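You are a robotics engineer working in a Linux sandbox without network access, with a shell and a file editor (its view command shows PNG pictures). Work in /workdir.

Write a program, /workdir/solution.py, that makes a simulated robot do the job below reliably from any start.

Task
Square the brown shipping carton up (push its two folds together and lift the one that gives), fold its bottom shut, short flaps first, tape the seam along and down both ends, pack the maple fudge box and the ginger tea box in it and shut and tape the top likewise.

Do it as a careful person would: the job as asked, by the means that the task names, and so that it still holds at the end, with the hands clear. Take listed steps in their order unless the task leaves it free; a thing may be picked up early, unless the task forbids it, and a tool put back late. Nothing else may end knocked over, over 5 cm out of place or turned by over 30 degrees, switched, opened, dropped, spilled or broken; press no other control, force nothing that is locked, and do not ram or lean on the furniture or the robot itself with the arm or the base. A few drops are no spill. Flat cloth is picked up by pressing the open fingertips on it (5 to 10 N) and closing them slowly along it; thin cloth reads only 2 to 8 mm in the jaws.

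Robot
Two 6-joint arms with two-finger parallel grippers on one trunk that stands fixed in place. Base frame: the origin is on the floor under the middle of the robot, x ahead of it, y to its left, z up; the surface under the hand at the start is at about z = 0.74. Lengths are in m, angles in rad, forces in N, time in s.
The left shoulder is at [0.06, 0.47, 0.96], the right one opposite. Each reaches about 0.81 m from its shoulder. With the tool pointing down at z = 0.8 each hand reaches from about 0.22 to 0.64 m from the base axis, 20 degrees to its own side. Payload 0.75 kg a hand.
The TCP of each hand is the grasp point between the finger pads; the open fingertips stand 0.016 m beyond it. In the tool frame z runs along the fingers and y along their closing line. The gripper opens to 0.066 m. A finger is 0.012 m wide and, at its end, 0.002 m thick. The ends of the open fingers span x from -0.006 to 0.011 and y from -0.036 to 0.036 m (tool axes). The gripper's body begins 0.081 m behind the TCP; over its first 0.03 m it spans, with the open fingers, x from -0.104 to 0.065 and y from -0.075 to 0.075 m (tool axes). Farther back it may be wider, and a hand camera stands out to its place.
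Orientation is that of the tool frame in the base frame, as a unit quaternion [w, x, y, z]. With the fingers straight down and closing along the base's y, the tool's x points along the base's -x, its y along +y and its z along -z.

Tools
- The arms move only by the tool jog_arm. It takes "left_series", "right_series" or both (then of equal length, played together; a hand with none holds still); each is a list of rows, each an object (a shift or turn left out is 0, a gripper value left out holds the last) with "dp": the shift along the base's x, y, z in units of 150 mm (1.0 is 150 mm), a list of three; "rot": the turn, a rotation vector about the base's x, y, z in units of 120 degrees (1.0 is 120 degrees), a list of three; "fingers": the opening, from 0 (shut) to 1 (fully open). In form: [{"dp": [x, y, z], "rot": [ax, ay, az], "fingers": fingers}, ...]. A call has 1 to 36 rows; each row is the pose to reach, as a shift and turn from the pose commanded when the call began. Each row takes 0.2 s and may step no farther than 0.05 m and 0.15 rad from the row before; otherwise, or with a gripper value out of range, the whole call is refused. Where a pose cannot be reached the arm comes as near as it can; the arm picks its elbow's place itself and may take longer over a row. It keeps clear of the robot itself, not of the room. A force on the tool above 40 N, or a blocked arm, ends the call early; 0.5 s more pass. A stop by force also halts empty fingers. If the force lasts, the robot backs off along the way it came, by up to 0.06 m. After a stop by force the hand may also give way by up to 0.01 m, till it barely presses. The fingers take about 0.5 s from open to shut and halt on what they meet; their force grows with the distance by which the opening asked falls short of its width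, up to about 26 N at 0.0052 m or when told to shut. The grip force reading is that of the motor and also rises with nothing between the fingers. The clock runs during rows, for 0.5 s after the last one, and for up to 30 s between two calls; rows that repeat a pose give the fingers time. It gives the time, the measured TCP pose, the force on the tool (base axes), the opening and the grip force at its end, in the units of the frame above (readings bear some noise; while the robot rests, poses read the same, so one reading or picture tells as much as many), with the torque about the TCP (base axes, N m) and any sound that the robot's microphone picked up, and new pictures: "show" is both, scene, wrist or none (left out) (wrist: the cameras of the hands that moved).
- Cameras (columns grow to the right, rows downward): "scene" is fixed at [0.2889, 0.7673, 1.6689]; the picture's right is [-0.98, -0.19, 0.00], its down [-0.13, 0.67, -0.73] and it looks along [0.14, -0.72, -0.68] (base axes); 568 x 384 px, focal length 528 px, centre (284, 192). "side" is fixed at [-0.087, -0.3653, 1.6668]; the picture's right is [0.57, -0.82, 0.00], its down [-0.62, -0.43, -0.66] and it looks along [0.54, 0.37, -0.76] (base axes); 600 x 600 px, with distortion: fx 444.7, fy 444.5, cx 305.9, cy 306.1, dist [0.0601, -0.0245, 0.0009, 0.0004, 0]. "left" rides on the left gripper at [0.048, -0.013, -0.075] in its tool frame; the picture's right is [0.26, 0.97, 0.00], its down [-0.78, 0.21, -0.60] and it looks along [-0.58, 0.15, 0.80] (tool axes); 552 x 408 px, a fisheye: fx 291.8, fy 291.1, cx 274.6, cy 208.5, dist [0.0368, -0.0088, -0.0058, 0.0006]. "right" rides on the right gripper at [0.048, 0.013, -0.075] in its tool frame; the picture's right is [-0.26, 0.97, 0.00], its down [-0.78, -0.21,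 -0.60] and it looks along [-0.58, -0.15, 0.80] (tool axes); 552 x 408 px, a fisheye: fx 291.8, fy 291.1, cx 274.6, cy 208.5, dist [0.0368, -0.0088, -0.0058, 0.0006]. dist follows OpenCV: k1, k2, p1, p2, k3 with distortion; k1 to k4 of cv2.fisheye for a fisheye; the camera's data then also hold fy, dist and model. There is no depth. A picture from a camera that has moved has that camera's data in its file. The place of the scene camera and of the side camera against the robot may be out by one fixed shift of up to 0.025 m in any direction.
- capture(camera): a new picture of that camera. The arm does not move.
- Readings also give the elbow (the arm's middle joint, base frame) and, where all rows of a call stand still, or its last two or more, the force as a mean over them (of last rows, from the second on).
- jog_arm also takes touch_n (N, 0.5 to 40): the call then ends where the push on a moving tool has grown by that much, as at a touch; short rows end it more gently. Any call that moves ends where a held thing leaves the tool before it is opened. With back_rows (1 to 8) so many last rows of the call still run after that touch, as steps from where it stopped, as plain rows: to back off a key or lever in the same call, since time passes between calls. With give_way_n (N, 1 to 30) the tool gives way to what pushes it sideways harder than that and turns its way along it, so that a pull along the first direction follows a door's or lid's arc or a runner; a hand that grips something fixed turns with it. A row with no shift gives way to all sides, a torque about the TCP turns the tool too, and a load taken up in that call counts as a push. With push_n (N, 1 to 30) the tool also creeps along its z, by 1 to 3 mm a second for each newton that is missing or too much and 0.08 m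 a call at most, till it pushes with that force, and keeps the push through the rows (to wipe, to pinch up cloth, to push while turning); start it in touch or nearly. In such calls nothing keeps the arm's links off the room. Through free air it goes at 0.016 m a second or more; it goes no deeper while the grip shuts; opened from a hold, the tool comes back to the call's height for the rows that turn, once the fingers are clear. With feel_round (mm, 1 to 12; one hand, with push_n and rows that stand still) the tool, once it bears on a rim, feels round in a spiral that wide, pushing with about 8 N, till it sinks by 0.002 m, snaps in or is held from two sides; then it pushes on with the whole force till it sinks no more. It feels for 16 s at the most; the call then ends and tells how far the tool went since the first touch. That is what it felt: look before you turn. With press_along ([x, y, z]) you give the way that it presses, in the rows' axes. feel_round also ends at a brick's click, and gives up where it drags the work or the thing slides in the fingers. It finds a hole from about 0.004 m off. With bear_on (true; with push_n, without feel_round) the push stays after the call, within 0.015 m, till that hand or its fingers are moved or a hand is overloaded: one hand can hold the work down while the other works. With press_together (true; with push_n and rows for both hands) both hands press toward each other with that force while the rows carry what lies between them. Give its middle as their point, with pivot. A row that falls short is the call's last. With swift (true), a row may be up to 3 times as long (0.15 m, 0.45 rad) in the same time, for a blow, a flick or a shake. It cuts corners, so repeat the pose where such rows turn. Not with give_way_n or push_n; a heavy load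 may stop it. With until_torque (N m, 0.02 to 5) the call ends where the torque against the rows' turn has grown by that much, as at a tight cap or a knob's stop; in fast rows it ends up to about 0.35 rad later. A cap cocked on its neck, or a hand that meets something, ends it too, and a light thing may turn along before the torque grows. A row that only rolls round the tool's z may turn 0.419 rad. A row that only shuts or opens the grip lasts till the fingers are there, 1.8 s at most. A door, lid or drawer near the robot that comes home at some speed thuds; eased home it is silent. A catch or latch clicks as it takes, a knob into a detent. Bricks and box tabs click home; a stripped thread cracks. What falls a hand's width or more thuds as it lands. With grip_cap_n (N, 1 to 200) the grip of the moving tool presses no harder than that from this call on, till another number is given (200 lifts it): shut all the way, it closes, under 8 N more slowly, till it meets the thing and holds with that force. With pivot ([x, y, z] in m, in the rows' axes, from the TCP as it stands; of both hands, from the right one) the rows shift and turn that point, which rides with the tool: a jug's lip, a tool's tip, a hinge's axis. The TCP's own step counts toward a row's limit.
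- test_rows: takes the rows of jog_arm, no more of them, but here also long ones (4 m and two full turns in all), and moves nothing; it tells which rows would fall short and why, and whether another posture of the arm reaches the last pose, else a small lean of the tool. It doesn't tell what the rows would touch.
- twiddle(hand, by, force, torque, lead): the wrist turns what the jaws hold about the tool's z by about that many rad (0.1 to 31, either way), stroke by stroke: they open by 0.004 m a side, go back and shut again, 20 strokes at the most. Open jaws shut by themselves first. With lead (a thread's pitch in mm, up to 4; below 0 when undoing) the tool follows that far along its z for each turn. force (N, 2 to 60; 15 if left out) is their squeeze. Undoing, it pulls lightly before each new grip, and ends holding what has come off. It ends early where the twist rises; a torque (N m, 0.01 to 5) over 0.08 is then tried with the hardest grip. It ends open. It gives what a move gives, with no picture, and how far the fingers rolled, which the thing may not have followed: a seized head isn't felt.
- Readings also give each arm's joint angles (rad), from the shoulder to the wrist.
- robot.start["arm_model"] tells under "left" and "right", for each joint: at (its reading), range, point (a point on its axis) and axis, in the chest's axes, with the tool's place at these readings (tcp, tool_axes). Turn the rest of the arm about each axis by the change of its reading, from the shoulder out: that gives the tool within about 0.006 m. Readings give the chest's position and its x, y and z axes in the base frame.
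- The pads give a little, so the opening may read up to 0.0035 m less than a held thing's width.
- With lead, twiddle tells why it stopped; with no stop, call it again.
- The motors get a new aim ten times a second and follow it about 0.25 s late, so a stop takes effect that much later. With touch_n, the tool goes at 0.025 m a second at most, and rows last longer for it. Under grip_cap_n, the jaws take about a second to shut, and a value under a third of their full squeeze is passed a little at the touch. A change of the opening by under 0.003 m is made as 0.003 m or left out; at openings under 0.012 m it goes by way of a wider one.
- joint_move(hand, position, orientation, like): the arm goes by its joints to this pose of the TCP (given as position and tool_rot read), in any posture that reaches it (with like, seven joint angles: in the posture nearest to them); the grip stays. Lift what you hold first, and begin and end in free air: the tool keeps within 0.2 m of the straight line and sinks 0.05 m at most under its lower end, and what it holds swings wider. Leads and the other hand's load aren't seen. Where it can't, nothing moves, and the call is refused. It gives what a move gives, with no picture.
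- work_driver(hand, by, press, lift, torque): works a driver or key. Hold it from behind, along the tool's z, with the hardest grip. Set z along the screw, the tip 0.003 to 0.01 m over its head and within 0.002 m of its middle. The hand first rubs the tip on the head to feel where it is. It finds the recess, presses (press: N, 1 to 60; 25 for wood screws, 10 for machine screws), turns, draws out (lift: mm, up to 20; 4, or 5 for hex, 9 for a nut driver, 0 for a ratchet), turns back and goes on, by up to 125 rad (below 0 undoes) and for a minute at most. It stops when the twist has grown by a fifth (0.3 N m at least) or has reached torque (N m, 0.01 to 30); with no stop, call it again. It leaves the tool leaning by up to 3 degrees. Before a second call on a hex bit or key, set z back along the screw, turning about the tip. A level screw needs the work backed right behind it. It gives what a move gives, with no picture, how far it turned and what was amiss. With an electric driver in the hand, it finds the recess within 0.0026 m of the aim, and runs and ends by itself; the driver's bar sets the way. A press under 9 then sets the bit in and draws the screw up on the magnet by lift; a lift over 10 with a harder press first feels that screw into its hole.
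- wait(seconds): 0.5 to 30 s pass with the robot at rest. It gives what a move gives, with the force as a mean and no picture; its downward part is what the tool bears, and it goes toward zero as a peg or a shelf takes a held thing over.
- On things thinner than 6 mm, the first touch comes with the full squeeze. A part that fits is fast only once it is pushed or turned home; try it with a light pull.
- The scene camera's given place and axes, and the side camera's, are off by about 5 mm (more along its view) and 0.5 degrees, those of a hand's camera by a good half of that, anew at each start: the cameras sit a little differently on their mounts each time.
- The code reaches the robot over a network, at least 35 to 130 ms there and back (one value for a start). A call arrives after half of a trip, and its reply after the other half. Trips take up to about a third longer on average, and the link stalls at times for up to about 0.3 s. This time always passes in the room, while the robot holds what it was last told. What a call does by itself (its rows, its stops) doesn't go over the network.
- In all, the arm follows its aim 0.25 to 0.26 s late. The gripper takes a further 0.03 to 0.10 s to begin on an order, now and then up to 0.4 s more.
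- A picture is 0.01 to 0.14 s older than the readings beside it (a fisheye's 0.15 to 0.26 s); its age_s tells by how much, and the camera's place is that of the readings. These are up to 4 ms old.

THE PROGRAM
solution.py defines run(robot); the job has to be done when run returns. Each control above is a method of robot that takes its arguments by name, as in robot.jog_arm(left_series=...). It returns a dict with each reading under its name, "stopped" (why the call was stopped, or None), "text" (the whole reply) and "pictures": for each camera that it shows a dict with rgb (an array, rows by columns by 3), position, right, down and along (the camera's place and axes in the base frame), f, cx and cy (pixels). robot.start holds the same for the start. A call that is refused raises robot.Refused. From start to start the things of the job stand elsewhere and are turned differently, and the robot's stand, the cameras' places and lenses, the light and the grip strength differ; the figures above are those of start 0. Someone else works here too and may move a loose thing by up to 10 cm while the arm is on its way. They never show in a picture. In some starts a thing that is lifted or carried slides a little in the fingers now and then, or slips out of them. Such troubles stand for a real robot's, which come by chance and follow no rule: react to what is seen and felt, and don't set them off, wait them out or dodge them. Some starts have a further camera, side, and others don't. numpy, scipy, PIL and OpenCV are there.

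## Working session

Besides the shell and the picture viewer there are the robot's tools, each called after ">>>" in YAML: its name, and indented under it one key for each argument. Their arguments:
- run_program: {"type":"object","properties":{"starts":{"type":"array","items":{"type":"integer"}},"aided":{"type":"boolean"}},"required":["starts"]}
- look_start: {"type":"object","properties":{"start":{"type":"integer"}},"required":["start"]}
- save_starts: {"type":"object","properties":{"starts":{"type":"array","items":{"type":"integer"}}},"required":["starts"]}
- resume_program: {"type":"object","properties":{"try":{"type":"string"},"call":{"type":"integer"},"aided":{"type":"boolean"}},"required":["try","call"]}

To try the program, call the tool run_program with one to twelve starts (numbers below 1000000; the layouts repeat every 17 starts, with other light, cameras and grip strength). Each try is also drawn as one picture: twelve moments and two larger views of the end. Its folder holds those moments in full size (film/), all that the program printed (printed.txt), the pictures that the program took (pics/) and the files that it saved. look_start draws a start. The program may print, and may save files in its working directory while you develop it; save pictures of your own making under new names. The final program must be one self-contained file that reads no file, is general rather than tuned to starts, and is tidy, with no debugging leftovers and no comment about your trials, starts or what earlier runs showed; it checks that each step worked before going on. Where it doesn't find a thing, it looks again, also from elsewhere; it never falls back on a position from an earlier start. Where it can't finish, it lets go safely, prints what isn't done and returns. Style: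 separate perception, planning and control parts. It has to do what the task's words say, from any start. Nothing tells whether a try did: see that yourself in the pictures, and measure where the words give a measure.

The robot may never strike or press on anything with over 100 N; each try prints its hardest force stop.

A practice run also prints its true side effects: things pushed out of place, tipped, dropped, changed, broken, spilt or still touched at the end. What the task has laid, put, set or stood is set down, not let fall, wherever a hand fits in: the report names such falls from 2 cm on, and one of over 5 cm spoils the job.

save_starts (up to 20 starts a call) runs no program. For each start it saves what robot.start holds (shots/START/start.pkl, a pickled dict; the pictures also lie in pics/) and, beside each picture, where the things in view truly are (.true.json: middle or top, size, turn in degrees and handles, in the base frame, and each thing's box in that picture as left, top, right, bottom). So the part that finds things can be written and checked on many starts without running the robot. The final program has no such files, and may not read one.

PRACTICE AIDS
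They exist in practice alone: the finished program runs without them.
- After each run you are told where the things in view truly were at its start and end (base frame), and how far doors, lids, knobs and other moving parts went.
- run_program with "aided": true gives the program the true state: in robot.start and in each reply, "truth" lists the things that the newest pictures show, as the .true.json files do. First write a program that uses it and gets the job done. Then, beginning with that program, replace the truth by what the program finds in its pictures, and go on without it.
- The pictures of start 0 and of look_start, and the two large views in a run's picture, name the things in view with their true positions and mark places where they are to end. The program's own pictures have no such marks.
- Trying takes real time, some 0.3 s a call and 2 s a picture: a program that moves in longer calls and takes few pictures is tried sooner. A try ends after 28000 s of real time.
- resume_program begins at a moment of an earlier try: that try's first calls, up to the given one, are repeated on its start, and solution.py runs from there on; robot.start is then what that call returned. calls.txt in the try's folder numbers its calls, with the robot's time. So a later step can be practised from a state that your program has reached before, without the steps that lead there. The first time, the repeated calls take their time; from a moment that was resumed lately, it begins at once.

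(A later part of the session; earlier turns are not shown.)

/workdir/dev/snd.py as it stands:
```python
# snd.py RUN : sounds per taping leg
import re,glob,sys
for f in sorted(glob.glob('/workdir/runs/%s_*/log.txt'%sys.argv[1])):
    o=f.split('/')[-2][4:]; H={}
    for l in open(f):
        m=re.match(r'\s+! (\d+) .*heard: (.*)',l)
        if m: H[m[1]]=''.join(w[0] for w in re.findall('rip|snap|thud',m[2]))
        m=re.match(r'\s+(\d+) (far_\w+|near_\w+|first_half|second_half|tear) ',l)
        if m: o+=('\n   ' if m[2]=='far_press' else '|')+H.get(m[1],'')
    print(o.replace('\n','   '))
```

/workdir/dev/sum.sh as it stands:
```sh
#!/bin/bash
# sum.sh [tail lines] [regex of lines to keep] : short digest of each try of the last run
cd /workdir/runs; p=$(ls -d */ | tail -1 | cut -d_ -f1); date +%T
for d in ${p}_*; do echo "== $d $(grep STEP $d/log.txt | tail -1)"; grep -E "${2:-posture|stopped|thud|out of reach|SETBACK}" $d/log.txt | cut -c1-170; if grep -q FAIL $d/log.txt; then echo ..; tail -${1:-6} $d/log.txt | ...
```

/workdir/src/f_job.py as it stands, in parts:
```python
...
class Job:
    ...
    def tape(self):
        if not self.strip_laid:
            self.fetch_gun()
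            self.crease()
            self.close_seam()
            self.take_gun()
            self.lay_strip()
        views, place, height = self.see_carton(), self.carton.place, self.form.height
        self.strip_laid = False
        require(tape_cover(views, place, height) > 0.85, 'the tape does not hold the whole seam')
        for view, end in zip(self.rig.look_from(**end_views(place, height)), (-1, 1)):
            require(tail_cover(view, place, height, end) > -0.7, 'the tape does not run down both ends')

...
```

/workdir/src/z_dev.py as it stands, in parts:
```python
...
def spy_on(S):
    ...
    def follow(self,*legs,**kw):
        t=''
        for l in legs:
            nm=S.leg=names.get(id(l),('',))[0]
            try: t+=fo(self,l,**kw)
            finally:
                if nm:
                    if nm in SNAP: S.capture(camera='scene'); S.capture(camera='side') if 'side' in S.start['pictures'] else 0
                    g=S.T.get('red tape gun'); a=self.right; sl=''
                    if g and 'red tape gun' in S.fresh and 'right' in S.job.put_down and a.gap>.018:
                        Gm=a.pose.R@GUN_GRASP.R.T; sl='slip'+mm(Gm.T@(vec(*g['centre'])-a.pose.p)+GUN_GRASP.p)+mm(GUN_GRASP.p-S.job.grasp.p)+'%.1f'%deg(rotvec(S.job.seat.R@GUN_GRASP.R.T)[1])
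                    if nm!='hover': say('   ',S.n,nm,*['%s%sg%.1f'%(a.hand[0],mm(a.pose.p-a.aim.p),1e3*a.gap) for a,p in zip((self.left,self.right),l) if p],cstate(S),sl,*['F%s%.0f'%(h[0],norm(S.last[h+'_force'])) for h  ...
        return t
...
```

```bash
cd /workdir; dev/sum.sh 6 "stopped|thud|SETBACK|out of reach|posture| F[lr][0-9]" | grep -v "SETBACK.*stopped in row" | cut -c1-140; for d in runs/069_*; do echo $d $(grep -E "^   tail" $d/log.txt | awk '{print $4}'); done
```

```text
02:52:53
== 069_start11 STEP 13 put the tape gun back call 536 t 995 cpu 52
    178 fold r(5,5,22)g0.0 C(416,-55,869) az-88 w89 b(88,89,68,73) t(0,0,2,2)  Fr27
    217 press l(1,-3,6)g31.2 C(424,-72,866) az-3 w87 b(90,90,90,90) t(0,0,3,-1)  Fl28
    227 grasp r(-1,1,0)g21.7   Fl27
    228 slide r(-1,0,0)g21.7   Fl26
    229 lift r(0,3,1)g21.7  slip(-8,0,3)(0,0,0)0.0 Fl26
    230 hang r(1,2,0)g21.7  slip(-5,-3,4)(0,0,0)0.0 Fl26
    233 bring r(-4,4,5)g21.7  slip(-5,-3,4)(8,0,1)0.6 Fl26
    237 behind r(0,1,-1)g21.7  slip(-5,-2,5)(8,0,1)0.7 Fl26
    238 far_press l(1,-3,6)g30.4 r(2,-1,-2)g26.2 C(424,-76,866) az-3 w87 b(90,90,90,90) t(0,0,5,-3) slip(-8,14,5)(8,0,1)0.7 Fl24
    239 far_wall r(2,0,-5)g26.6  slip(-8,15,4)(8,0,1)0.7 Fl25
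  posture right (42,27,57,11,86,42) margin 0.20 reach 0.596
  posture right (39,33,47,31,75,37) margin 0.23 reach 0.601
    407 fold r(4,-2,7)g0.0 C(406,16,792) az90 w87 b(90,90,90,90) t(89,90,76,82)  Fr25
    447 press l(1,-3,5)g31.2 C(437,-73,792) az176 w87 b(90,90,90,90) t(90,90,90,90)  Fl30
    457 grasp r(-1,1,1)g21.7   Fl30
    458 slide r(-1,0,1)g21.7   Fl31
    459 lift r(-2,2,2)g21.7  slip(-9,0,2)(0,0,0)0.0 Fl28
    460 hang r(0,1,2)g21.7  slip(-6,-4,2)(0,0,0)0.0 Fl30
    463 bring r(-4,3,5)g21.7  slip(-5,-3,3)(7,0,0)0.2 Fl29
    467 behind r(0,1,1)g21.7  slip(-5,-1,3)(7,0,0)0.3 Fl29
    468 far_press l(0,-3,5)g30.4 r(0,1,0)g26.2  slip(-9,14,2)(7,0,0)0.3 Fl27
    469 far_wall r(-1,2,-4)g26.2  slip(-9,15,2)(7,0,0)0.3 Fl28
    470 far_ease l(0,-3,5)g30.4 r(-5,7,-1)g22.0  slip(1,1,1)(7,0,0)0.3 Fl26
    473 far_edge r(2,-2,-6)g21.7  slip(2,-1,1)(13,0,0)0.3 Fl27
    474 first_half r(4,-3,0)g21.7  slip(2,-1,1)(7,1,0)0.3 Fl27
== 069_start14 STEP 13 put the tape gun back call 526 t 977 cpu 57
    111 touch l(3,10,3)g0.0 r(5,-13,1)g9.9   Fl27
  posture right (5,28,110,0,42,-175) margin -0.00 reach 0.408
    232 slide r(0,2,-3)g21.9   Fl24
    234 hang r(-1,0,-1)g21.9  slip(-8,-6,3)(0,0,0)0.0 Fl24
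  posture right (38,33,47,32,75,36) margin 0.25 reach 0.599
    412 fold r(6,-1,8)g0.0 C(399,18,792) az91 w87 b(90,90,90,90) t(89,90,76,81)  Fr25
    452 press l(0,0,0)g31.3 C(431,-70,792) az175 w87 b(90,90,90,90) t(90,90,90,90)  Fl26
    461 grasp r(0,0,-1)g21.6   Fl28
    462 slide r(2,2,-1)g21.9   Fl30
    463 lift r(-2,1,-1)g21.9  slip(-12,0,2)(0,0,0)0.0 Fl28
    464 hang r(0,1,-2)g21.9  slip(-9,-5,1)(0,0,0)0.0 Fl29
    467 bring r(-2,2,3)g21.9  slip(-8,-7,-1)(6,0,1)0.0 Fl28
    471 behind r(0,1,0)g21.9  slip(-7,-8,-1)(6,0,1)-0.1 Fl28
    472 far_press l(-1,0,0)g30.1 r(-1,1,-3)g26.7  slip(-9,10,-4)(6,0,1)-0.1 Fl29
    473 far_wall r(-2,3,-6)g26.9  slip(-9,10,-3)(6,0,1)-0.1 Fl26
    474 far_ease l(-1,0,0)g30.1 r(-4,6,-4)g22.1  slip(-1,-6,-4)(6,0,1)-0.1 Fl30
    477 far_edge r(3,-2,-6)g21.6  slip(1,-7,-4)(13,0,1)-0.1 Fl28
    478 first_half r(4,-4,1)g21.9  slip(2,-7,-5)(7,1,1)-0.1 Fl26
== 069_start15 STEP 13 put the tape gun back call 569 t 1047 cpu 52
    210 grasp r(0,1,-1)g21.8 C(430,-68,866) az-3 w87 b(90,90,90,90) t(0,0,5,-3)  Fl25
    211 slide r(3,-2,-1)g21.8   Fl25
    212 lift r(1,2,0)g21.8  slip(-4,2,-5)(0,0,0)0.0 Fl24
    216 bring r(-3,4,3)g21.8  slip(-8,-3,-6)(5,0,2)0.1 Fl25
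    220 behind r(0,1,0)g21.8  slip(-8,-5,-6)(6,0,1)0.1 Fl25
SETBACK 237 Setback while trying to tape the bottom: the tape tore off too soon
    264 press l(-2,-2,3)g31.7 C(430,-70,866) az-3 w87 b(90,90,90,90) t(0,0,6,-5)  Fl28
    274 grasp r(3,-1,1)g21.8   Fl26
    275 slide r(1,-4,1)g21.8   Fl27
    276 lift r(2,-1,2)g21.8  slip(-6,1,-6)(0,0,0)0.0 Fl26
    277 hang r(3,0,-1)g21.8  slip(-9,0,-7)(0,0,0)0.0 Fl26
    280 bring r(-4,1,5)g21.8  slip(-9,-3,-7)(2,0,0)-0.2 Fl26
    285 behind r(0,0,1)g21.8 C(431,-70,866) az-3 w87 b(90,90,90,90) t(0,0,6,-4) slip(-10,-5,-8)(3,0,0)0.3 Fl26
    287 far_wall r(1,1,-6)g27.1  slip(-12,11,-7)(3,0,0)0.3 Fl24
    291 far_edge r(2,-1,-4)g21.8 C(430,-74,866) az-3 w87 b(90,90,90,90) t(0,0,9,-7) slip(-2,-5,-7)(6,0,0)0.3 Fl25
  posture right (39,33,47,32,75,36) margin 0.25 reach 0.599
    494 press l(0,1,3)g32.1 C(436,-72,792) az175 w88 b(90,90,90,90) t(90,90,90,90)  Fl29
    503 grasp r(1,0,-1)g21.8   Fl31
    504 slide r(0,-2,-1)g21.8   Fl33
    505 lift r(1,1,0)g21.8  slip(-4,1,-5)(0,0,0)0.0 Fl32
    506 hang r(-1,1,-2)g21.8  slip(-7,0,-5)(0,0,0)0.0 Fl32
    509 bring r(-1,4,4)g21.8  slip(-8,-3,-6)(5,0,2)0.4 Fl32
    514 behind r(0,0,-1)g21.8  slip(-8,-6,-6)(5,0,2)0.6 Fl31
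    515 far_press l(-1,1,3)g30.1 r(-1,0,-5)g26.8 C(436,-73,792) az175 w88 b(90,90,90,90) t(90,90,90,90) slip(-10,11,-7)(5,0,2)0.6 Fl34
    516 far_wall r(-2,2,-7)g27.1  slip(-11,11,-7)(5,0,2)0.6 Fl32
    517 far_ease l(-1,1,3)g30.1 r(-4,5,-3)g22.2  slip(-1,-3,-8)(5,0,2)0.6 Fl31
    520 far_edge r(2,-3,-5)g21.8  slip(0,-5,-7)(11,0,2)0.6 Fl30
    521 first_half r(4,-4,0)g21.8  slip(1,-6,-6)(6,1,2)0.6 Fl30
== 069_start16 STEP 13 put the tape gun back call 508 t 909 cpu 54
    206 press l(-1,-3,4)g31.0 C(431,-59,866) az-2 w88 b(90,90,90,90) t(0,0,0,4)  Fl25
    216 grasp r(2,0,0)g21.8 C(431,-60,866) az-2 w88 b(90,90,90,90) t(0,0,0,4)  Fl25
    217 slide r(4,0,0)g21.8   Fl24
    218 lift r(1,2,1)g21.8 C(431,-60,866) az-2 w87 b(90,90,90,90) t(0,0,0,4) slip(-8,1,0)(0,0,0)0.0 Fl26
    219 hang r(2,1,-1)g21.8  slip(-1,0,0)(0,0,0)0.0 Fl25
    222 bring r(-1,2,4)g21.8  slip(0,1,1)(12,0,-1)-0.8 Fl24
    226 behind r(0,1,1)g21.8  slip(-1,1,1)(13,0,-3)-0.5 Fl25
  posture right (42,27,57,11,86,42) margin 0.21 reach 0.595
  posture right (39,33,47,31,75,37) margin 0.24 reach 0.600
    393 fold r(7,-2,7)g0.0 C(404,19,792) az90 w88 b(90,90,90,90) t(89,89,76,81)  Fr25
    441 grasp r(1,0,1)g21.8   Fl26
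    442 slide r(1,0,1)g21.8   Fl26
    443 lift r(0,0,1)g21.8  slip(-6,0,-3)(0,0,0)0.0 Fl27
    444 hang r(1,0,-1)g21.8  slip(-6,-1,-4)(0,0,0)0.0 Fl26
    447 bring r(-1,1,3)g21.8  slip(-6,0,-2)(8,0,-4)-1.9 Fl27
    451 behind r(0,0,1)g21.8  slip(-5,1,-3)(8,0,-5)-1.9 Fl27
== 069_start3 STEP 13 put the tape gun back call 555 t 975 cpu 58
    220 far_wall r(2,-2,-9)g26.0  slip(-9,20,-2)(4,0,1)0.7 Fl24
    ! 314 stopped in row 6 (left hand): the held thing left the tool; the commanded pose is now the measured one
  posture right (38,33,47,32,75,36) margin 0.23 reach 0.601
    467 press l(-2,0,1)g32.0 C(425,-63,792) az176 w87 b(90,90,90,90) t(90,90,90,90)  Fl25
    476 grasp r(1,1,0)g21.6 C(425,-64,792) az176 w87 b(90,90,90,90) t(90,90,90,90)  Fl26
    477 slide r(2,-1,0)g21.6   Fl28
    478 lift r(-2,3,-2)g21.6  slip(1,1,-2)(0,0,0)0.0 Fl27
    479 hang r(0,3,-1)g21.6  slip(-2,6,-3)(0,0,0)0.0 Fl27
    482 bring r(-1,1,2)g21.6  slip(-3,5,-4)(7,0,0)-0.4 Fl27
    487 behind r(0,0,-3)g21.6  slip(-3,4,-4)(8,0,-2)0.2 Fl26
    488 far_press l(-3,-2,1)g30.8 r(-2,0,-3)g26.0  slip(-8,21,-5)(8,0,-2)0.2 Fl27
    489 far_wall r(-1,0,-7)g26.0  slip(-8,21,-5)(8,0,-2)0.2 Fl26
== 069_start4 STEP 13 put the tape gun back call 542 t 972 cpu 55
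    200 press l(1,-1,3)g31.3 C(438,-79,866) az-3 w89 b(90,90,90,90) t(0,0,7,-5)  Fl25
    210 grasp r(0,0,2)g21.8 C(438,-80,866) az-3 w89 b(90,90,90,90) t(0,0,7,-5)  Fl25
    211 slide r(0,-3,3)g21.8   Fl25
    212 lift r(-1,0,4)g26.8  slip(3,-18,-3)(0,0,0)0.0 Fl25
    213 hang r(0,0,3)g23.0  slip(4,-4,-2)(0,0,0)0.0 Fl25
SETBACK 215 Setback while trying to tape the bottom: the tape gun has slid in the fingers
    219 bring r(-1,-1,2)g22.9  slip(4,-7,-2)(20,0,-9)0.5 Fl24
    220 lay r(-1,0,1)g21.8  slip(2,-1,-5)(20,0,-9)0.5 Fl25
    241 press l(-1,-2,3)g31.3 C(425,-87,866) az-8 w89 b(90,90,90,90) t(0,0,8,-5)  Fl26
    250 grasp r(0,0,-1)g21.8   Fl25
    251 slide r(0,-3,-1)g21.8   Fl26
    252 lift r(-2,0,-2)g21.8  slip(-4,-1,6)(0,0,0)0.0 Fl25
    253 hang r(0,0,-3)g21.8  slip(-4,3,6)(0,0,0)0.0 Fl25
    256 bring r(-4,3,4)g21.8  slip(-4,4,7)(6,0,3)0.8 Fl25
    260 behind r(0,1,1)g21.8  slip(-5,4,6)(6,0,2)0.7 Fl25
    262 far_wall r(0,2,-6)g26.5  slip(-11,20,7)(6,0,2)0.7 Fl24
    263 far_ease l(-1,-3,2)g31.0 r(-3,6,-2)g21.8 C(424,-92,865) az-8 w89 b(90,90,90,90) t(0,0,12,-9) slip(2,5,6)(6,0,2)0.7 Fl24
  posture right (39,33,47,32,75,37) margin 0.25 reach 0.599
    467 press l(2,2,3)g31.1 C(438,-76,792) az175 w89 b(90,90,90,90) t(90,90,90,90)  Fl28
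    475 grasp r(1,-1,0)g21.8   Fl27
    476 slide r(1,-4,0)g21.8   Fl27
    477 lift r(0,0,0)g21.8  slip(-5,-1,4)(0,0,0)0.0 Fl27
    478 hang r(0,1,0)g21.8  slip(-6,3,5)(0,0,0)0.0 Fl26
    481 bring r(-2,1,5)g21.8  slip(-6,3,5)(3,0,2)0.2 Fl26
    486 behind r(1,0,-1)g21.8  slip(-7,3,4)(4,0,1)0.6 Fl26
    487 far_press l(1,1,3)g30.1 r(-1,2,-3)g26.5  slip(-12,19,4)(4,0,1)0.6 Fl27
    488 far_wall r(-2,4,-6)g26.8  slip(-12,21,4)(4,0,1)0.6 Fl27
    489 far_ease l(1,1,3)g30.1 r(-4,8,-2)g21.8  slip(1,5,3)(4,0,1)0.6 Fl28
    492 far_edge r(2,-1,-9)g21.8  slip(0,4,4)(13,0,1)0.6 Fl27
    493 first_half r(5,-2,0)g21.8  slip(0,4,3)(5,2,1)0.6 Fl27
== 069_start5 STEP 13 put the tape gun back call 623 t 1141 cpu 62
    176 fold r(7,2,20)g0.0 C(420,-63,868) az-90 w90 b(89,89,68,74) t(0,0,3,2)  Fr28
    224 grasp r(1,2,-1)g21.8 C(428,-72,866) az-5 w89 b(90,90,90,90) t(0,0,1,1)  Fl26
    225 slide r(3,-1,-1)g21.8   Fl26
    226 lift r(0,2,2)g21.8  slip(-10,-1,7)(0,0,0)0.0 Fl25
    227 hang r(0,2,1)g21.8  slip(-7,-3,9)(0,0,0)0.0 Fl25
    230 bring r(-5,4,4)g21.8  slip(-6,-3,9)(7,0,-1)1.2 Fl25
    234 behind r(0,0,0)g21.8  slip(-6,-1,8)(7,0,0)0.7 Fl25
    442 press l(-1,0,4)g30.6 C(435,-78,792) az174 w89 b(90,90,90,90) t(90,90,90,90)  Fl26
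    452 grasp r(-1,1,0)g21.8   Fl29
    453 slide r(0,1,0)g21.8 C(435,-78,792) az174 w90 b(90,90,90,90) t(90,90,90,90)  Fl31
    454 lift r(0,2,3)g21.8  slip(-9,-1,7)(0,0,0)0.0 Fl30
    455 hang r(1,2,0)g21.8  slip(-5,-3,7)(0,0,0)0.0 Fl30
    ! 458 heard: thud | stopped in row 8 (right hand): the held thing left the tool; the commanded pose is now the measured one
  posture right (15,33,47,0,67,-177) margin -0.05 reach 0.578
  posture right (11,58,51,-180,-65,34) margin -0.09 reach 0.577
    516 press l(-1,3,4)g30.6 C(435,-78,792) az174 w90 b(90,90,90,90) t(90,90,90,90)  Fl28
    526 grasp r(2,0,1)g21.8 C(435,-78,792) az174 w89 b(90,90,90,90) t(90,90,90,90)  Fl28
    527 slide r(3,-1,1)g21.8   Fl31
    528 lift r(3,2,0)g21.8  slip(-11,-1,6)(0,0,0)0.0 Fl30
    529 hang r(3,1,1)g21.8  slip(-8,-4,7)(0,0,0)0.0 Fl30
    532 bring r(-1,3,4)g21.8  slip(-7,-4,6)(6,0,-2)0.9 Fl29
    536 behind r(1,0,1)g21.8  slip(-6,-1,6)(5,0,-1)0.5 Fl29
    537 far_press l(-1,2,4)g29.4 r(1,1,-1)g26.2 C(436,-78,792) az174 w89 b(90,90,90,90) t(90,90,90,90) slip(-10,14,5)(5,0,-1)0.5 Fl29
    538 far_wall r(0,2,-7)g26.6  slip(-10,15,5)(5,0,-1)0.5 Fl29
    539 far_ease l(-1,1,4)g29.4 r(-3,7,-3)g21.8  slip(0,0,5)(5,0,-1)0.5 Fl29
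    542 far_edge r(3,-2,-6)g21.8  slip(0,0,5)(11,0,-1)0.5 Fl28
    543 first_half r(6,-3,0)g21.8  slip(1,0,5)(5,1,-1)0.5 Fl27
    ! 598 stopped in row 9 (left hand): the force on the tool passed its limit at 40 N (the readings are from after the stop); the commanded
== 069_start7 STEP 13 put the tape gun back call 556 t 1009 cpu 58
SETBACK 162 Setback while trying to fold the bottom shut: the robot refused a move (it found no way there; nothing moved)
    238 press l(-1,-4,4)g31.2 C(430,-63,866) az-4 w87 b(90,90,90,90) t(0,0,0,4)  Fl27
    247 grasp r(0,0,-2)g21.6 C(430,-63,866) az-4 w87 b(90,90,90,90) t(0,0,0,3)  Fl25
    248 slide r(0,-3,-2)g21.6 C(430,-64,866) az-4 w87 b(90,90,90,90) t(0,0,0,3)  Fl26
    249 lift r(1,1,-1)g21.6  slip(-7,1,-3)(0,0,0)0.0 Fl25
    253 bring r(-4,1,4)g21.6  slip(-6,-5,-4)(6,0,2)0.2 Fl25
  posture right (39,33,47,32,75,36) margin 0.27 reach 0.597
    426 fold r(3,5,13)g0.0 C(398,18,792) az91 w87 b(90,90,90,90) t(89,89,74,79)  Fr27
    466 press l(1,-1,4)g31.4 C(436,-69,792) az175 w87 b(90,90,90,90) t(90,90,90,90)  Fl30
    476 grasp r(1,2,-1)g21.8   Fl28
    477 slide r(2,-2,-1)g21.8   Fl29
    478 lift r(-1,3,-1)g21.6  slip(-7,1,-5)(0,0,0)0.0 Fl29
    479 hang r(1,1,-1)g21.6  slip(-7,-2,-5)(0,0,0)0.0 Fl28
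    482 bring r(-2,5,2)g21.6  slip(-5,-4,-5)(5,0,2)0.2 Fl28
    486 behind r(1,0,1)g21.6  slip(-6,-8,-4)(6,0,0)0.4 Fl29
    487 far_press l(0,-1,4)g30.0 r(-1,-1,-1)g26.9  slip(-7,9,-6)(6,0,0)0.4 Fl28
    488 far_wall r(-1,0,-5)g26.9  slip(-8,10,-7)(6,0,0)0.4 Fl28
    489 far_ease l(0,-1,4)g29.8 r(-4,4,0)g22.1  slip(2,-5,-6)(6,0,0)0.4 Fl25
    492 far_edge r(1,-3,-4)g21.6  slip(2,-7,-6)(12,0,0)0.4 Fl26
    493 first_half r(3,-5,0)g21.6  slip(4,-7,-6)(8,1,0)0.4 Fl26
    500 press l(-1,0,3)g66.0  slip(-2,-6,-3)(8,1,0)0.4 Fl26
    501 near_edge r(5,0,3)g21.6 C(437,-69,792) az175 w87 b(90,90,90,90) t(90,90,90,90) slip(-2,-5,-2)(8,1,0)0.4 Fl26
    503 near_press l(0,-1,3)g66.0 r(2,-1,-1)g26.4  slip(2,-23,-2)(8,1,0)0.4 Fl26
    504 near_wall r(3,-4,-3)g26.4 C(438,-69,792) az175 w87 b(90,90,90,90) t(90,90,90,90) slip(3,-24,-3)(8,1,0)0.4 Fl26
== 069_start8 STEP 12 put the tray back call 485 t 886 cpu 51
    204 press l(-1,-3,4)g31.3 C(430,-70,866) az-3 w87 b(90,90,90,90) t(0,0,3,-1)  Fl28
    213 grasp r(2,1,0)g21.8   Fl26
    214 slide r(2,-2,0)g21.8   Fl27
    215 lift r(-1,2,0)g21.8  slip(-15,-1,5)(0,0,0)0.0 Fl27
    216 hang r(0,1,-2)g21.8  slip(-9,-7,6)(0,0,0)0.0 Fl26
    219 bring r(-2,3,5)g21.8  slip(-7,-6,6)(4,0,3)-0.2 Fl26
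    223 behind r(0,1,1)g21.8  slip(-7,-5,6)(7,0,1)0.3 Fl25
    224 far_press l(-3,-3,4)g31.1 r(2,0,-4)g26.5  slip(-9,11,6)(7,0,1)0.3 Fl25
    225 far_wall r(-1,1,-7)g26.6  slip(-9,12,6)(7,0,1)0.3 Fl26
    226 far_ease l(-3,-4,4)g31.1 r(-4,5,-3)g22.0 C(430,-72,866) az-3 w87 b(90,90,90,90) t(0,0,4,-2) slip(0,-2,6)(7,0,1)0.3 Fl27
    229 far_edge r(1,-3,-3)g21.8  slip(1,-4,6)(9,0,1)0.3 Fl26
    230 first_half r(3,-4,0)g21.8  slip(1,-5,5)(6,1,1)0.3 Fl26
  posture right (42,27,57,11,86,42) margin 0.21 reach 0.595
  posture right (39,33,47,32,75,37) margin 0.23 reach 0.601
    428 press l(-1,-1,4)g31.0 C(434,-76,792) az174 w87 b(90,90,90,90) t(90,90,90,90)  Fl29
    437 grasp r(2,0,-1)g21.8   Fl28
    438 slide r(2,-2,-1)g21.8   Fl28
    439 lift r(-1,1,0)g21.8  slip(-16,-1,5)(0,0,0)0.0 Fl29
    440 hang r(0,0,-1)g21.8  slip(-9,-8,6)(0,0,0)0.0 Fl27
    443 bring r(-2,3,2)g21.8  slip(-7,-7,7)(4,0,3)-0.3 Fl28
    447 behind r(-1,1,1)g21.8  slip(-7,-5,7)(3,0,5)-0.8 Fl27
    448 far_press l(-1,-1,4)g30.1 r(-1,2,-2)g26.5 C(435,-76,792) az174 w87 b(90,90,90,90) t(90,90,90,90) slip(-10,11,5)(3,0,5)-0.8 Fl27
    449 far_wall r(-2,2,-6)g26.6  slip(-10,12,5)(3,0,5)-0.8 Fl28
    450 far_ease l(-1,-1,4)g30.1 r(-4,6,-3)g21.8 C(435,-76,792) az175 w87 b(90,90,90,90) t(90,90,90,90) slip(0,-3,5)(3,0,5)-0.8 Fl27
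    453 far_edge r(1,-1,-4)g21.8  slip(1,-4,5)(10,0,5)-0.8 Fl26
    454 first_half r(3,-2,0)g21.8  slip(2,-5,5)(6,1,5)-0.8 Fl26
    ! 495 stopped in row 9 (left hand): the force on the tool passed its limit at 47 N (the readings are from after the stop); the commanded
    ! 514 stopped in row 9 (left hand): the force on the tool passed its limit at 54 N (the readings are from after the stop); the commanded
    ! 533 stopped in row 9 (left hand): the force on the tool passed its limit at 44 N (the readings are from after the stop); the commanded
    ! 552 stopped in row 9 (left hand): the force on the tool passed its limit at 43 N (the readings are from after the stop); the commanded
    ! 571 stopped in row 9 (left hand): the force on the tool passed its limit at 46 N (the readings are from after the stop); the commanded
..
   approach 570 (-1,0) -0.2 (35)
    ! 571 stopped in row 9 (left hand): the force on the tool passed its limit at 46 N (the readings are from after the stop); the commanded
    571 pinch l(0,0,0)g15.8  
FAIL
END t 1003
runs/069_start11 1.0 1.0 1.0 1.0
runs/069_start14 1.0 1.0 1.0 1.0
runs/069_start15 1.0 1.0 1.0 1.0
runs/069_start16 1.0 1.0 1.0 1.0
runs/069_start3 1.0 1.0 1.0 1.0
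runs/069_start4 1.0 1.0 1.0 1.0
runs/069_start5 1.0 1.0 1.0 1.0
runs/069_start7 1.0 1.0 1.0 1.0
runs/069_start8 1.0 1.0 1.0 1.0
```

```bash
cd /workdir; sed -i "s/_force',0))>24\]/_force',0))>35]/" src/z_dev.py; sed -i 's/end) > -0.7/end) > 0.7/' src/f_job.py; sed -n '493,497p' runs/069_start8/calls.txt | cut -c1-400; for d in runs/069_*; do echo $d; grep -A12 -E "STEP (2|12) " $d/log.txt | grep -E "green|pinch|slide l" | cut -c1-75 | tr '\n' ' ' | tr -s ' ' | sed "s/see [0-9]* green 0.03//g; s/s0\.[0-9]*//g" | cut -c1-420; echo; done
```

```text
493 896.1 s wait
494 896.1 s capture
495 899.3 s jog_arm
496 899.3 s capture
497 901.5 s jog_arm
runs/069_start11
  (522,155) 36.1  [('(525,148,745)', 36.0, 0)] 68 pinch l(2,0,1)g3.8 C(440,-233,746) az-79 w2 b t 69 slide l(3,-8,1)g3.8  (460,391) 35.7  [('(464,385,745)', 36.0, 0)]  (460,391) 35.6  [('(464,385,745)', 36.0, 0)] 529 pinch l(1,-1,-3)g3.4 530 slide l(6,18,1)g3.8  (533,177) 37.5  [('(536,170,745)', 38.0, 0)] 

runs/069_start14
  (510,274) -72.4  [('(500,276,745)', 108.0, 0)] 73 pinch l(0,-2,3)g3.9 C(470,-100,746) az-90 w2 b t(0,-99,0,0) 74 slide l(7,-19,4)g3.9  (464,472) -73.3  [('(454,475,745)', 108.0, 0)] 94 slide l(-1,0,-1)g19.6 r(10,-6,3)g19.1 C(435,-6,746) az-87 w2 b t(0,-  (464,473) -73.3  [('(454,475,745)', 108.0, 0)] 519 pinch l(2,-1,4)g3.9 520 slide l(6,19,3)g3.9  (517,290) -71.0  [('(507,293,745)', 109.0, 0)] 

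runs/069_start15
  (486,173) 86.2  [('(478,179,745)', 87.0, 0)] 66 pinch l(1,0,3)g4.0 C(359,-171,746) az-87 w2 b t 67 slide l(3,-13,4)g4.0  (460,331) 85.8  [('(452,336,745)', 87.0, 0)] 87 slide l(-1,-1,0)g19.1 r(0,1,1)g18.9 C(424,-151,746) az-91 w2 b t  (461,331) 86.0  [('(452,336,745)', 87.0, 0)] 562 pinch l(0,-1,4)g4.0 563 slide l(8,19,3)g4.0  (496,187) 89.2  [('(489,192,745)', 90.0, 0)] 

runs/069_start16
  (525,281) -6.0  [('(527,277,745)', 174.0, 0)] 69 pinch l(-1,-2,1)g3.8 C(450,-107,746) az-85 w2 b t 70 slide l(2,-7,1)g3.8  (459,446) -7.1  [('(462,443,745)', 173.0, 0)] 90 slide l(1,1,0)g20.2 r(7,-6,2)g19.8 C(439,-47,746) az-91 w2 b t  (460,447) -7.2  [('(462,443,745)', 173.0, 0)] 501 pinch l(1,-3,1)g3.8 502 slide l(0,15,1)g3.8  (527,295) -3.9  [('(529,292,745)', 176.0, 0)] 

runs/069_start3
  (365,130) -58.2  [('(371,132,745)', 122.0, 0)] 67 pinch l(-1,0,2)g3.6 C(320,-250,746) az-90 w2 b t 68 slide l(0,-22,4)g3.6 see 74 green 0.16 (456,372) -58.7  [('(462,370,745)', 121.0, 0)] 88 slide l(2,3,-1)g19.6 r(0,-1,2)g20.0 C(406,-165,746) az-91 w2 b t  (458,368) -58.9  [('(462,370,745)', 121.0, 0)] 548 pinch l(0,0,1)g3.6 549 slide l(6,7,4)g3.6  (365,137) -58.3  [('(371,139,745)', 122.0, 0)] 

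runs/069_start4
  (490,207) 43.4  [('(492,204,745)', -136.0, 0)] 66 pinch l(1,0,3)g4.0 C(446,-200,746) az-91 w2 b t 67 slide l(6,-18,4)g4.0  (458,381) 40.6  [('(460,379,745)', -139.0, 0)] 87 slide l(0,0,0)g20.0 r(7,-7,3)g19.3 C(438,-161,746) az-87 w2 b t  (458,381) 40.7  [('(460,379,745)', -139.0, 0)] 535 pinch l(2,-3,3)g3.8 536 slide l(4,15,3)g4.0  (499,227) 45.1  [('(502,224,745)', -134.0, 0)] 

runs/069_start5
  (581,156) 64.1  [('(582,150,745)', 64.0, 0)] 67 pinch l(0,0,2)g3.8 C(500,-217,746) az-69 w2 b t 68 slide l(8,-9,3)g3.8  (464,372) 61.5  [('(470,365,745)', 62.0, 0)]  (465,371) 61.9  [('(470,365,745)', 62.0, 0)] 598 pinch l(0,0,0)g8.6  (466,371) 61.3  [('(471,364,745)', 62.0, 0)] 

runs/069_start7
  (518,144) -14.8  [('(514,146,745)', -15.0, 0)] 67 pinch l(1,-2,2)g3.8 C(442,-262,746) az-78 w2 b(0,-99,0,0) t(0,-99,0, 68 slide l(5,-14,2)g3.8  (458,373) -17.5  [('(454,374,745)', -17.0, 0)]  (458,373) -17.6  [('(454,374,745)', -17.0, 0)] 549 pinch l(-1,1,0)g3.6 550 slide l(5,15,2)g3.8  (523,160) -13.3  [('(520,160,745)', -13.0, 0)] 

runs/069_start8
  (575,181) 72.0  [('(577,174,745)', -109.0, 0)] 68 pinch l(0,-3,3)g3.8 C(440,-202,746) az-66 w2 b t 69 slide l(4,-10,3)g3.8  (463,361) 70.4  [('(466,355,745)', -110.0, 0)] 89 slide l(1,0,1)g20.0 r(1,2,3)g19.1 C(432,-130,746) az-89 w2 b t  (463,361) 70.8  [('(466,355,745)', -110.0, 0)] 495 pinch l(0,0,0)g4.1  (461,362) 70.6  [('(464,356,745)', -110.0, 0)] 514 pinch l(0,0,0)g16.7 
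```

```bash
cd /workdir; grep -E "red |posture right \(5" runs/069_start14/log.txt | cut -c1-120; echo; grep -B8 -A3 "SETBACK 162" runs/069_start7/log.txt | cut -c1-130; echo; grep -B14 "SETBACK 237" runs/069_start15/log.txt | sed 's/ b(90,90,90,90)//; s/ Fl[0-9]*//' | cut -c1-130
```

```text
  see  60 red 0.26 (523,-403) -34.9 s0.66 [('(510,-419,769)', 0.0, 0)]
  see  185 red 0.16 (521,-421) -0.4 s0.71 [('(510,-419,769)', 0.0, 0)]
  posture right (5,28,110,0,42,-175) margin -0.00 reach 0.408
  see  198 red 0.03 (522,-403) -34.3 s0.74 [('(511,-398,769)', -34.0, 0)]
  see  285 red 0.03 (510,-394) -34.8 s0.73 [('(499,-388,769)', -35.0, 0)]
  see  428 red 0.03 (508,-395) -29.6 s0.73 [('(498,-390,769)', -29.0, 0)]
  see  530 red 0.03 (510,-395) -34.7 s0.72 [('(499,-391,769)', -34.0, 0)]

   meas (410,-53) -89.9 s0.63 w89 (0,0,0,0)
   meas (410,-53) -89.8 s0.63 w89 (0,0,0,0)
STEP 5 fold the bottom shut call 149 t 241 cpu 27
   approach 156 (1,1) -0.5 (46,42)
    158 lower l(0,0,-3)g45.8 r(-1,1,-1)g66.0  
    159 fold l(-1,-1,-7)g0.0 r(4,-4,-4)g66.0 C(402,-43,866) az-87 w87 b(98,93,0,0) t(0,0,2,0) 
    161 hold l(-2,0,-1)g0.0 r(2,-2,-3)g65.8 C(403,-42,866) az-87 w87 b(96,97,0,0) t(0,0,2,0) 
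    162 clear l(-2,-1,5)g0.0  
SETBACK 162 Setback while trying to fold the bottom shut: the robot refused a move (it found no way there; nothing moved)
  see w90 172 brown 0.03 (407,-52) -87.4 s0.57 C(402,-46,866) az-87 w87 b(56,54,0,0) t(0,0,1,0)
   meas (408,-48) -87.1 s0.64 w86 (55,55,0,0)
   meas (408,-48) -87.1 s0.64 w86 (55,55,0,0)

    223 far_ease l(0,-1,3)g31.0 r(-3,7,-2)g22.2 C(430,-71,866) az-3 w87 t(0,0,7,-4) slip(-1,-3,-7)(6,0,1)0.1
    ! 226 heard: rip
    226 far_edge r(3,-1,-5)g21.8  slip(0,-5,-6)(10,0,1)0.1
    ! 227 heard: rip, rip
    227 first_half r(4,-4,0)g21.8  slip(0,-6,-5)(6,1,1)0.1
    ! 228 heard: rip
    228 leave l(1,-1,4)g29.9 C(430,-67,866) az-3 w87 t(0,0,7,-1) slip(2,-5,-5)(6,1,1)0.1
    ! 229 heard: rip, rip, rip, rip
    229 second_half r(2,-1,-5)g22.0 C(430,-66,866) az-3 w87 t(0,0,7,0) slip(-2,-2,-2)(6,1,1)0.1
    234 press l(3,-1,2)g66.0 C(430,-65,866) az-3 w87 t(0,0,2,0) slip(-3,-2,-2)(3,3,1)0.1
    ! 235 heard: rip
    235 near_edge r(5,1,6)g22.4 C(430,-64,866) az-3 w87 t(0,0,2,0) slip(-5,3,0)(3,3,1)0.1
    ! 237 heard: snap
    237 near_press l(-6,-8,2)g66.0 r(18,-3,-7)g21.8  slip(-3,-1,0)(3,3,1)0.1
SETBACK 237 Setback while trying to tape the bottom: the tape tore off too soon
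```

```bash
cd /workdir/dev; cat t4.py; python3 t4.py 069; python3 snd.py 069 | cut -c1-200
```

```text
exec(open('off.py').read())
import re
ims=[]
for run in sorted(glob.glob('/workdir/runs/%s_*'%sys.argv[1])):
    run=run.split('/')[-1]; V=runviews(run); L=open(f'/workdir/runs/{run}/log.txt').read()
    if 'STEP 8' not in L: continue
    L=L[L.index('STEP 8'):]
    m=re.search(r'see w(\d+) (\d+) brown \S+ \((-?\d+),(-?\d+)\) (\S+)',L)
    w,c,x,y,a=map(float,m.groups()); c=int(c); pl=Place(x/1e3,y/1e3,a); print(run,c,pl)
    for v,end in((V[c-1],-1),(V[c],1)):
        im=wallpic(v,pl,end,.1,.0007); cv2.putText(im,run[4:]+(' near' if end>0 else ' far'),(5,15),0,.5,(255,255,255),1); ims.append(im)
sheet(ims,4)
069_start11 314 Place(x=0.401, y=0.025, yaw=-89.9)
069_start14 320 Place(x=0.402, y=0.021, yaw=-89.9)
069_start15 362 Place(x=0.4, y=0.02, yaw=-89.6)
069_start16 303 Place(x=0.401, y=0.025, yaw=-90.1)
069_start3 296 Place(x=0.404, y=0.02, yaw=-89.5)
069_start4 337 Place(x=0.4, y=0.021, yaw=-89.5)
069_start5 313 Place(x=0.4, y=0.017, yaw=-90.4)
069_start7 336 Place(x=0.399, y=0.021, yaw=-89.5)
069_start8 300 Place(x=0.401, y=0.024, yaw=-89.5)
start11      r|rr||r|rr|rrrrr|r|r|r||s      r|rr||r|rr|rrrrr|r|r|rsr||s
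start14      r|r||r|rr|rrrr|r|r|r||s      r|rr||r|rr|rrrrr|r|r|rsr||s
start15      r|rr||r|rr|rrrr|r|s      r|rr||r|rr|rrrr|r|r|r||s      r|rr||r|rr|rrrr|r|r|rsr||s
start16      r|rr||rr|rr|rrrr|r|r|r||s      r|rr||r|rr|rrrr|r|r|rsr||s
start3      r|rr||r|rr|rrrr|r|r|r||s      r|rr||r|rr|rrrr|r|r|rsr||s
start4      r|rr||r|rr|rrrr|r|r|r||s      r|r||r|rr|rrrr|r|r|rsr||s
start5      r|r||r|r|rrrrr|r|r|r||s      r|rr||r|rr|rrrr|r|r|rsr||s
start7      r|r||r|rr|rrrrr|r|r|r||s      r|rr||r|rr|rrrrr||r|rsr||s
start8      r|rr||r|rr|rrrr|r|r|r||s      r|rr||r|rr|rrr|r|r|rsr||s
```

View /workdir/v/a.png

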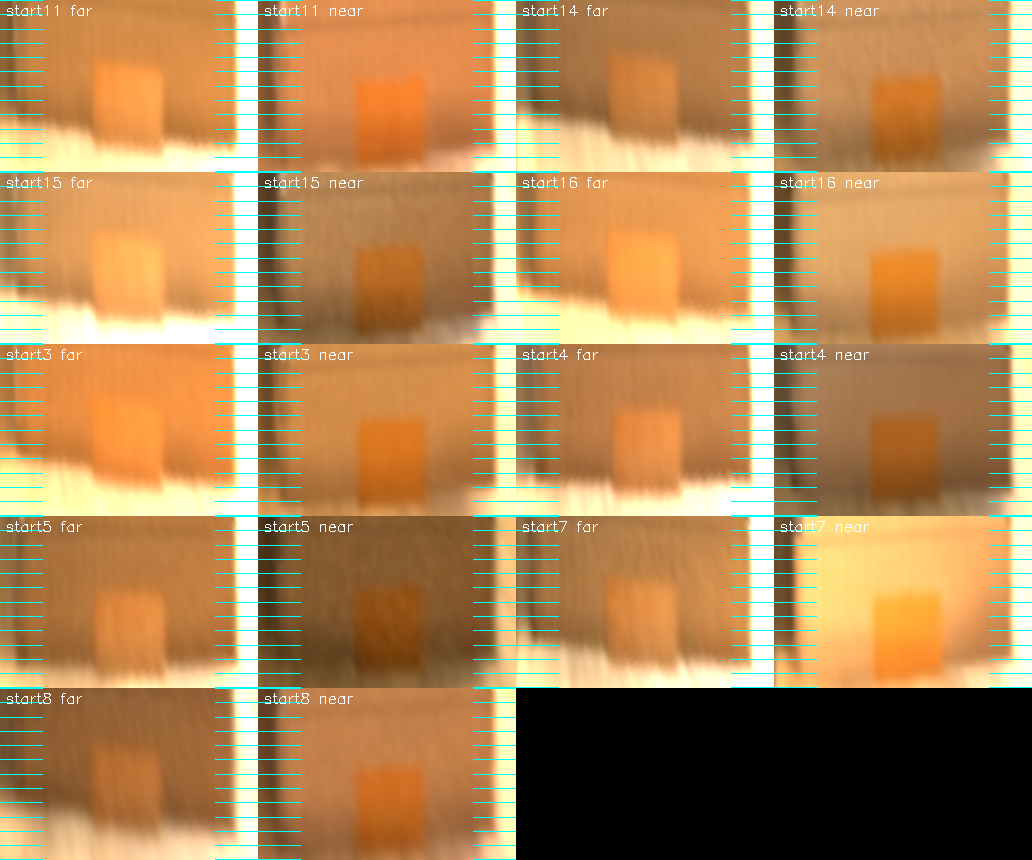

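```bash
cd /workdir/dev; cat off.py | head -60; sed -n 1,8p ../runs/069_start14/log.txt | cut -c1-150
```

```text
import pickle,time,sys,json,glob
for f in('a_geo','b_see','c_things','d_plan','e_ctl','f_job'): exec(compile(open(f'/workdir/src/{f}.py').read(),f,'exec'))
np.set_printoptions(precision=3,suppress=True,linewidth=200)
ii=lambda v:'('+','.join(str(int(round(x))) for x in v)+')'
mm=lambda v:ii(1000*np.asarray(v))
class FA:
    def __init__(s,h): s.hand=h; s.calibration=Calibration(h)
    def read(s,r):
        h=s.hand; q=r[h+'_tool_rot']; s.reading=Way(vec(*r[h+'_position']),Rotation.from_quat(list(q[1:])+[q[0]]).as_matrix()); s.q=inverse(h,s.reading,vec(*r[h+'_joint angles'])[[0,1,3,4,5,6]]); s.gap=r[h+'_finger_gap']
def load(run):
    D,T=pickle.load(open(f'/workdir/runs/{run}/id.pkl','rb')); A={h:FA(h) for h in SHOULDER}; V=[]
    for h,r,pic in D: A[h].read(r); V.append(View(pic,A[h])); V[-1].r=r
    return A,V,T
def tplace(t): return Place(*t['centre'][:2],t['yaw'])
def tflat(T):
    a=vec(*T['left wall']['centre']); b=vec(*T['back wall']['pivot']); u=unit((b-a)*(1,1,0)); o=(a+.11*u+b-.185*u)/2; return Place(*o[:2],azimuth(u))
def err(a,b,per=360): return '(%.0f,%.0f,%.1f)'%(1e3*(a.x-b.x),1e3*(a.y-b.y),wrap(a.yaw-b.yaw,per))
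def draw(v,items,k=1):
    im=np.uint8(v.rgb*(.5+.5*v.free[...,None])); im=cv2.resize(im,None,fx=k,fy=k,interpolation=cv2.INTER_CUBIC)
    for sh,pl in items:
        e=sh.edges(v,pl)
        for p,d in zip(v.project(pl.world(e.points)),e.dark): cv2.circle(im,tuple(np.int32(((p+.5)*k-.5)*8).tolist()),10,(0,0,255) if d else (0,255,255),-1,cv2.LINE_AA,3)
    return im
def sheet(ims,cols,name='a',w=None):
    if w: ims=[cv2.resize(i,(w,int(i.shape[0]*w/i.shape[1])),interpolation=cv2.INTER_AREA) for i in ims]
    H=max(i.shape[0] for i in ims); W=max(i.shape[1] for i in ims); o=np.zeros((H*(-(-len(ims)//cols)),W*cols,3),np.uint8)
    for n,i in enumerate(ims): o[n//cols*H:n//cols*H+i.shape[0],n%cols*W:n%cols*W+i.shape[1]]=i
    cv2.imwrite(f'/workdir/v/{name}.png',o[...,::-1])
def startviews(n,A):
    r=pickle.load(open(f'/workdir/shots/{n}/start.pkl','rb')); o=[]
    for h in A: A[h].read(r); o.append(View(r['pictures'][h],A[h]))
    return o
def loadcal(n):
    A,V,T=load(f'054_start{n}')
    for h,e in pickle.load(open(f'cal{n}.pkl','rb')).items(): A[h].calibration=Calibration(h,np.pad(e,(0,19-len(e))))
    return A,V+startviews(n,A),T
def ortho(v,pl,z,xr,yr,res=.0005):
    x,y=np.meshgrid(np.arange(*xr,res),np.arange(yr[1],yr[0],-res)); im=np.uint8(sample(v.rgb,v.project(pl.world(np.stack([x,y,z+0*x],-1)))))
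    g=(abs(wrap(x,.02))<res/2)|(abs(wrap(y,.02))<res/2); im[g]=im[g]*.6+(0,100,100); im[(abs(x)<res/2)|(abs(y)<res/2)]=(0,0,255); return im
def runviews(run):
    f=open(f'/workdir/runs/{run}/views.pkl','rb'); A={h:FA(h) for h in SHOULDER}; V={}
    while f.peek(1):
        n,h,r,p,e,T=pickle.load(f); p['rgb']=cv2.imdecode(p['rgb'],1); setarm(A[h],r,p); A[h].calibration=Calibration(h,np.pad(e,(0,19-len(e)))); V[n]=(p,copy.copy(A[h]),A[h],T)
    class L(dict):
        def __getitem__(s,n): p,a,b,T=V[n]; v=View(p,a); v.arm=b; v.T=T; return v
    return L(V)
import copy

def setarm(a,r,p):
    if isinstance(r,tuple): a.reading,a.q,a.gap=Way(*r[0]),r[1],r[2]; return
    m=startviews(0,{a.hand:FA(a.hand)})[0].mount; R=Rotation.from_matrix(np.c_[p['right'],p['down'],p['along']]).as_matrix()@m[1].T; a.reading=Way(p['position']-R@m[0],R); a.q=inverse(a.hand,a.reading); a.gap=.066
def wallpic(v,pl,end,top,res=.0005):
    y,z=np.meshgrid(np.arange(-.09,.09,res),np.arange(top+.01,max(top-.12,-.01),-res)); im=np.uint8((1.5*sample(v.rgb,v.project(pl.world(np.stack([0*y+end*.114,y,z],-1))))).clip(0,255))
    g=(abs(wrap(z-top,.01))<res/2)&(abs(y)>.06); im[g]=(0,255,255); return im
STEP 0 find the carton and the tray call 0 t 0 cpu 0
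  cal (-11,-1,-3,46,-24,1) (-1,-1,1,7,1,-4,1,2,2,3,-1,1,-1)
  cal (-3,0,-1,5,-17,32) (0,4,2,-2,-5,-1,-1,-2,0,0,1,0,1)
STEP 1 find the tape gun call 51 t 56 cpu 13
  see  60 red 0.26 (523,-403) -34.9 s0.66 [('(510,-419,769)', 0.0, 0)]
  see  65 white 0.22 (731,-110) -90.5 s0.53 []
STEP 2 make room call 65 t 83 cpu 20
  see  68 green 0.03 (510,274) -72.4 s0.87 [('(500,276,745)', 108.0, 0)]
```

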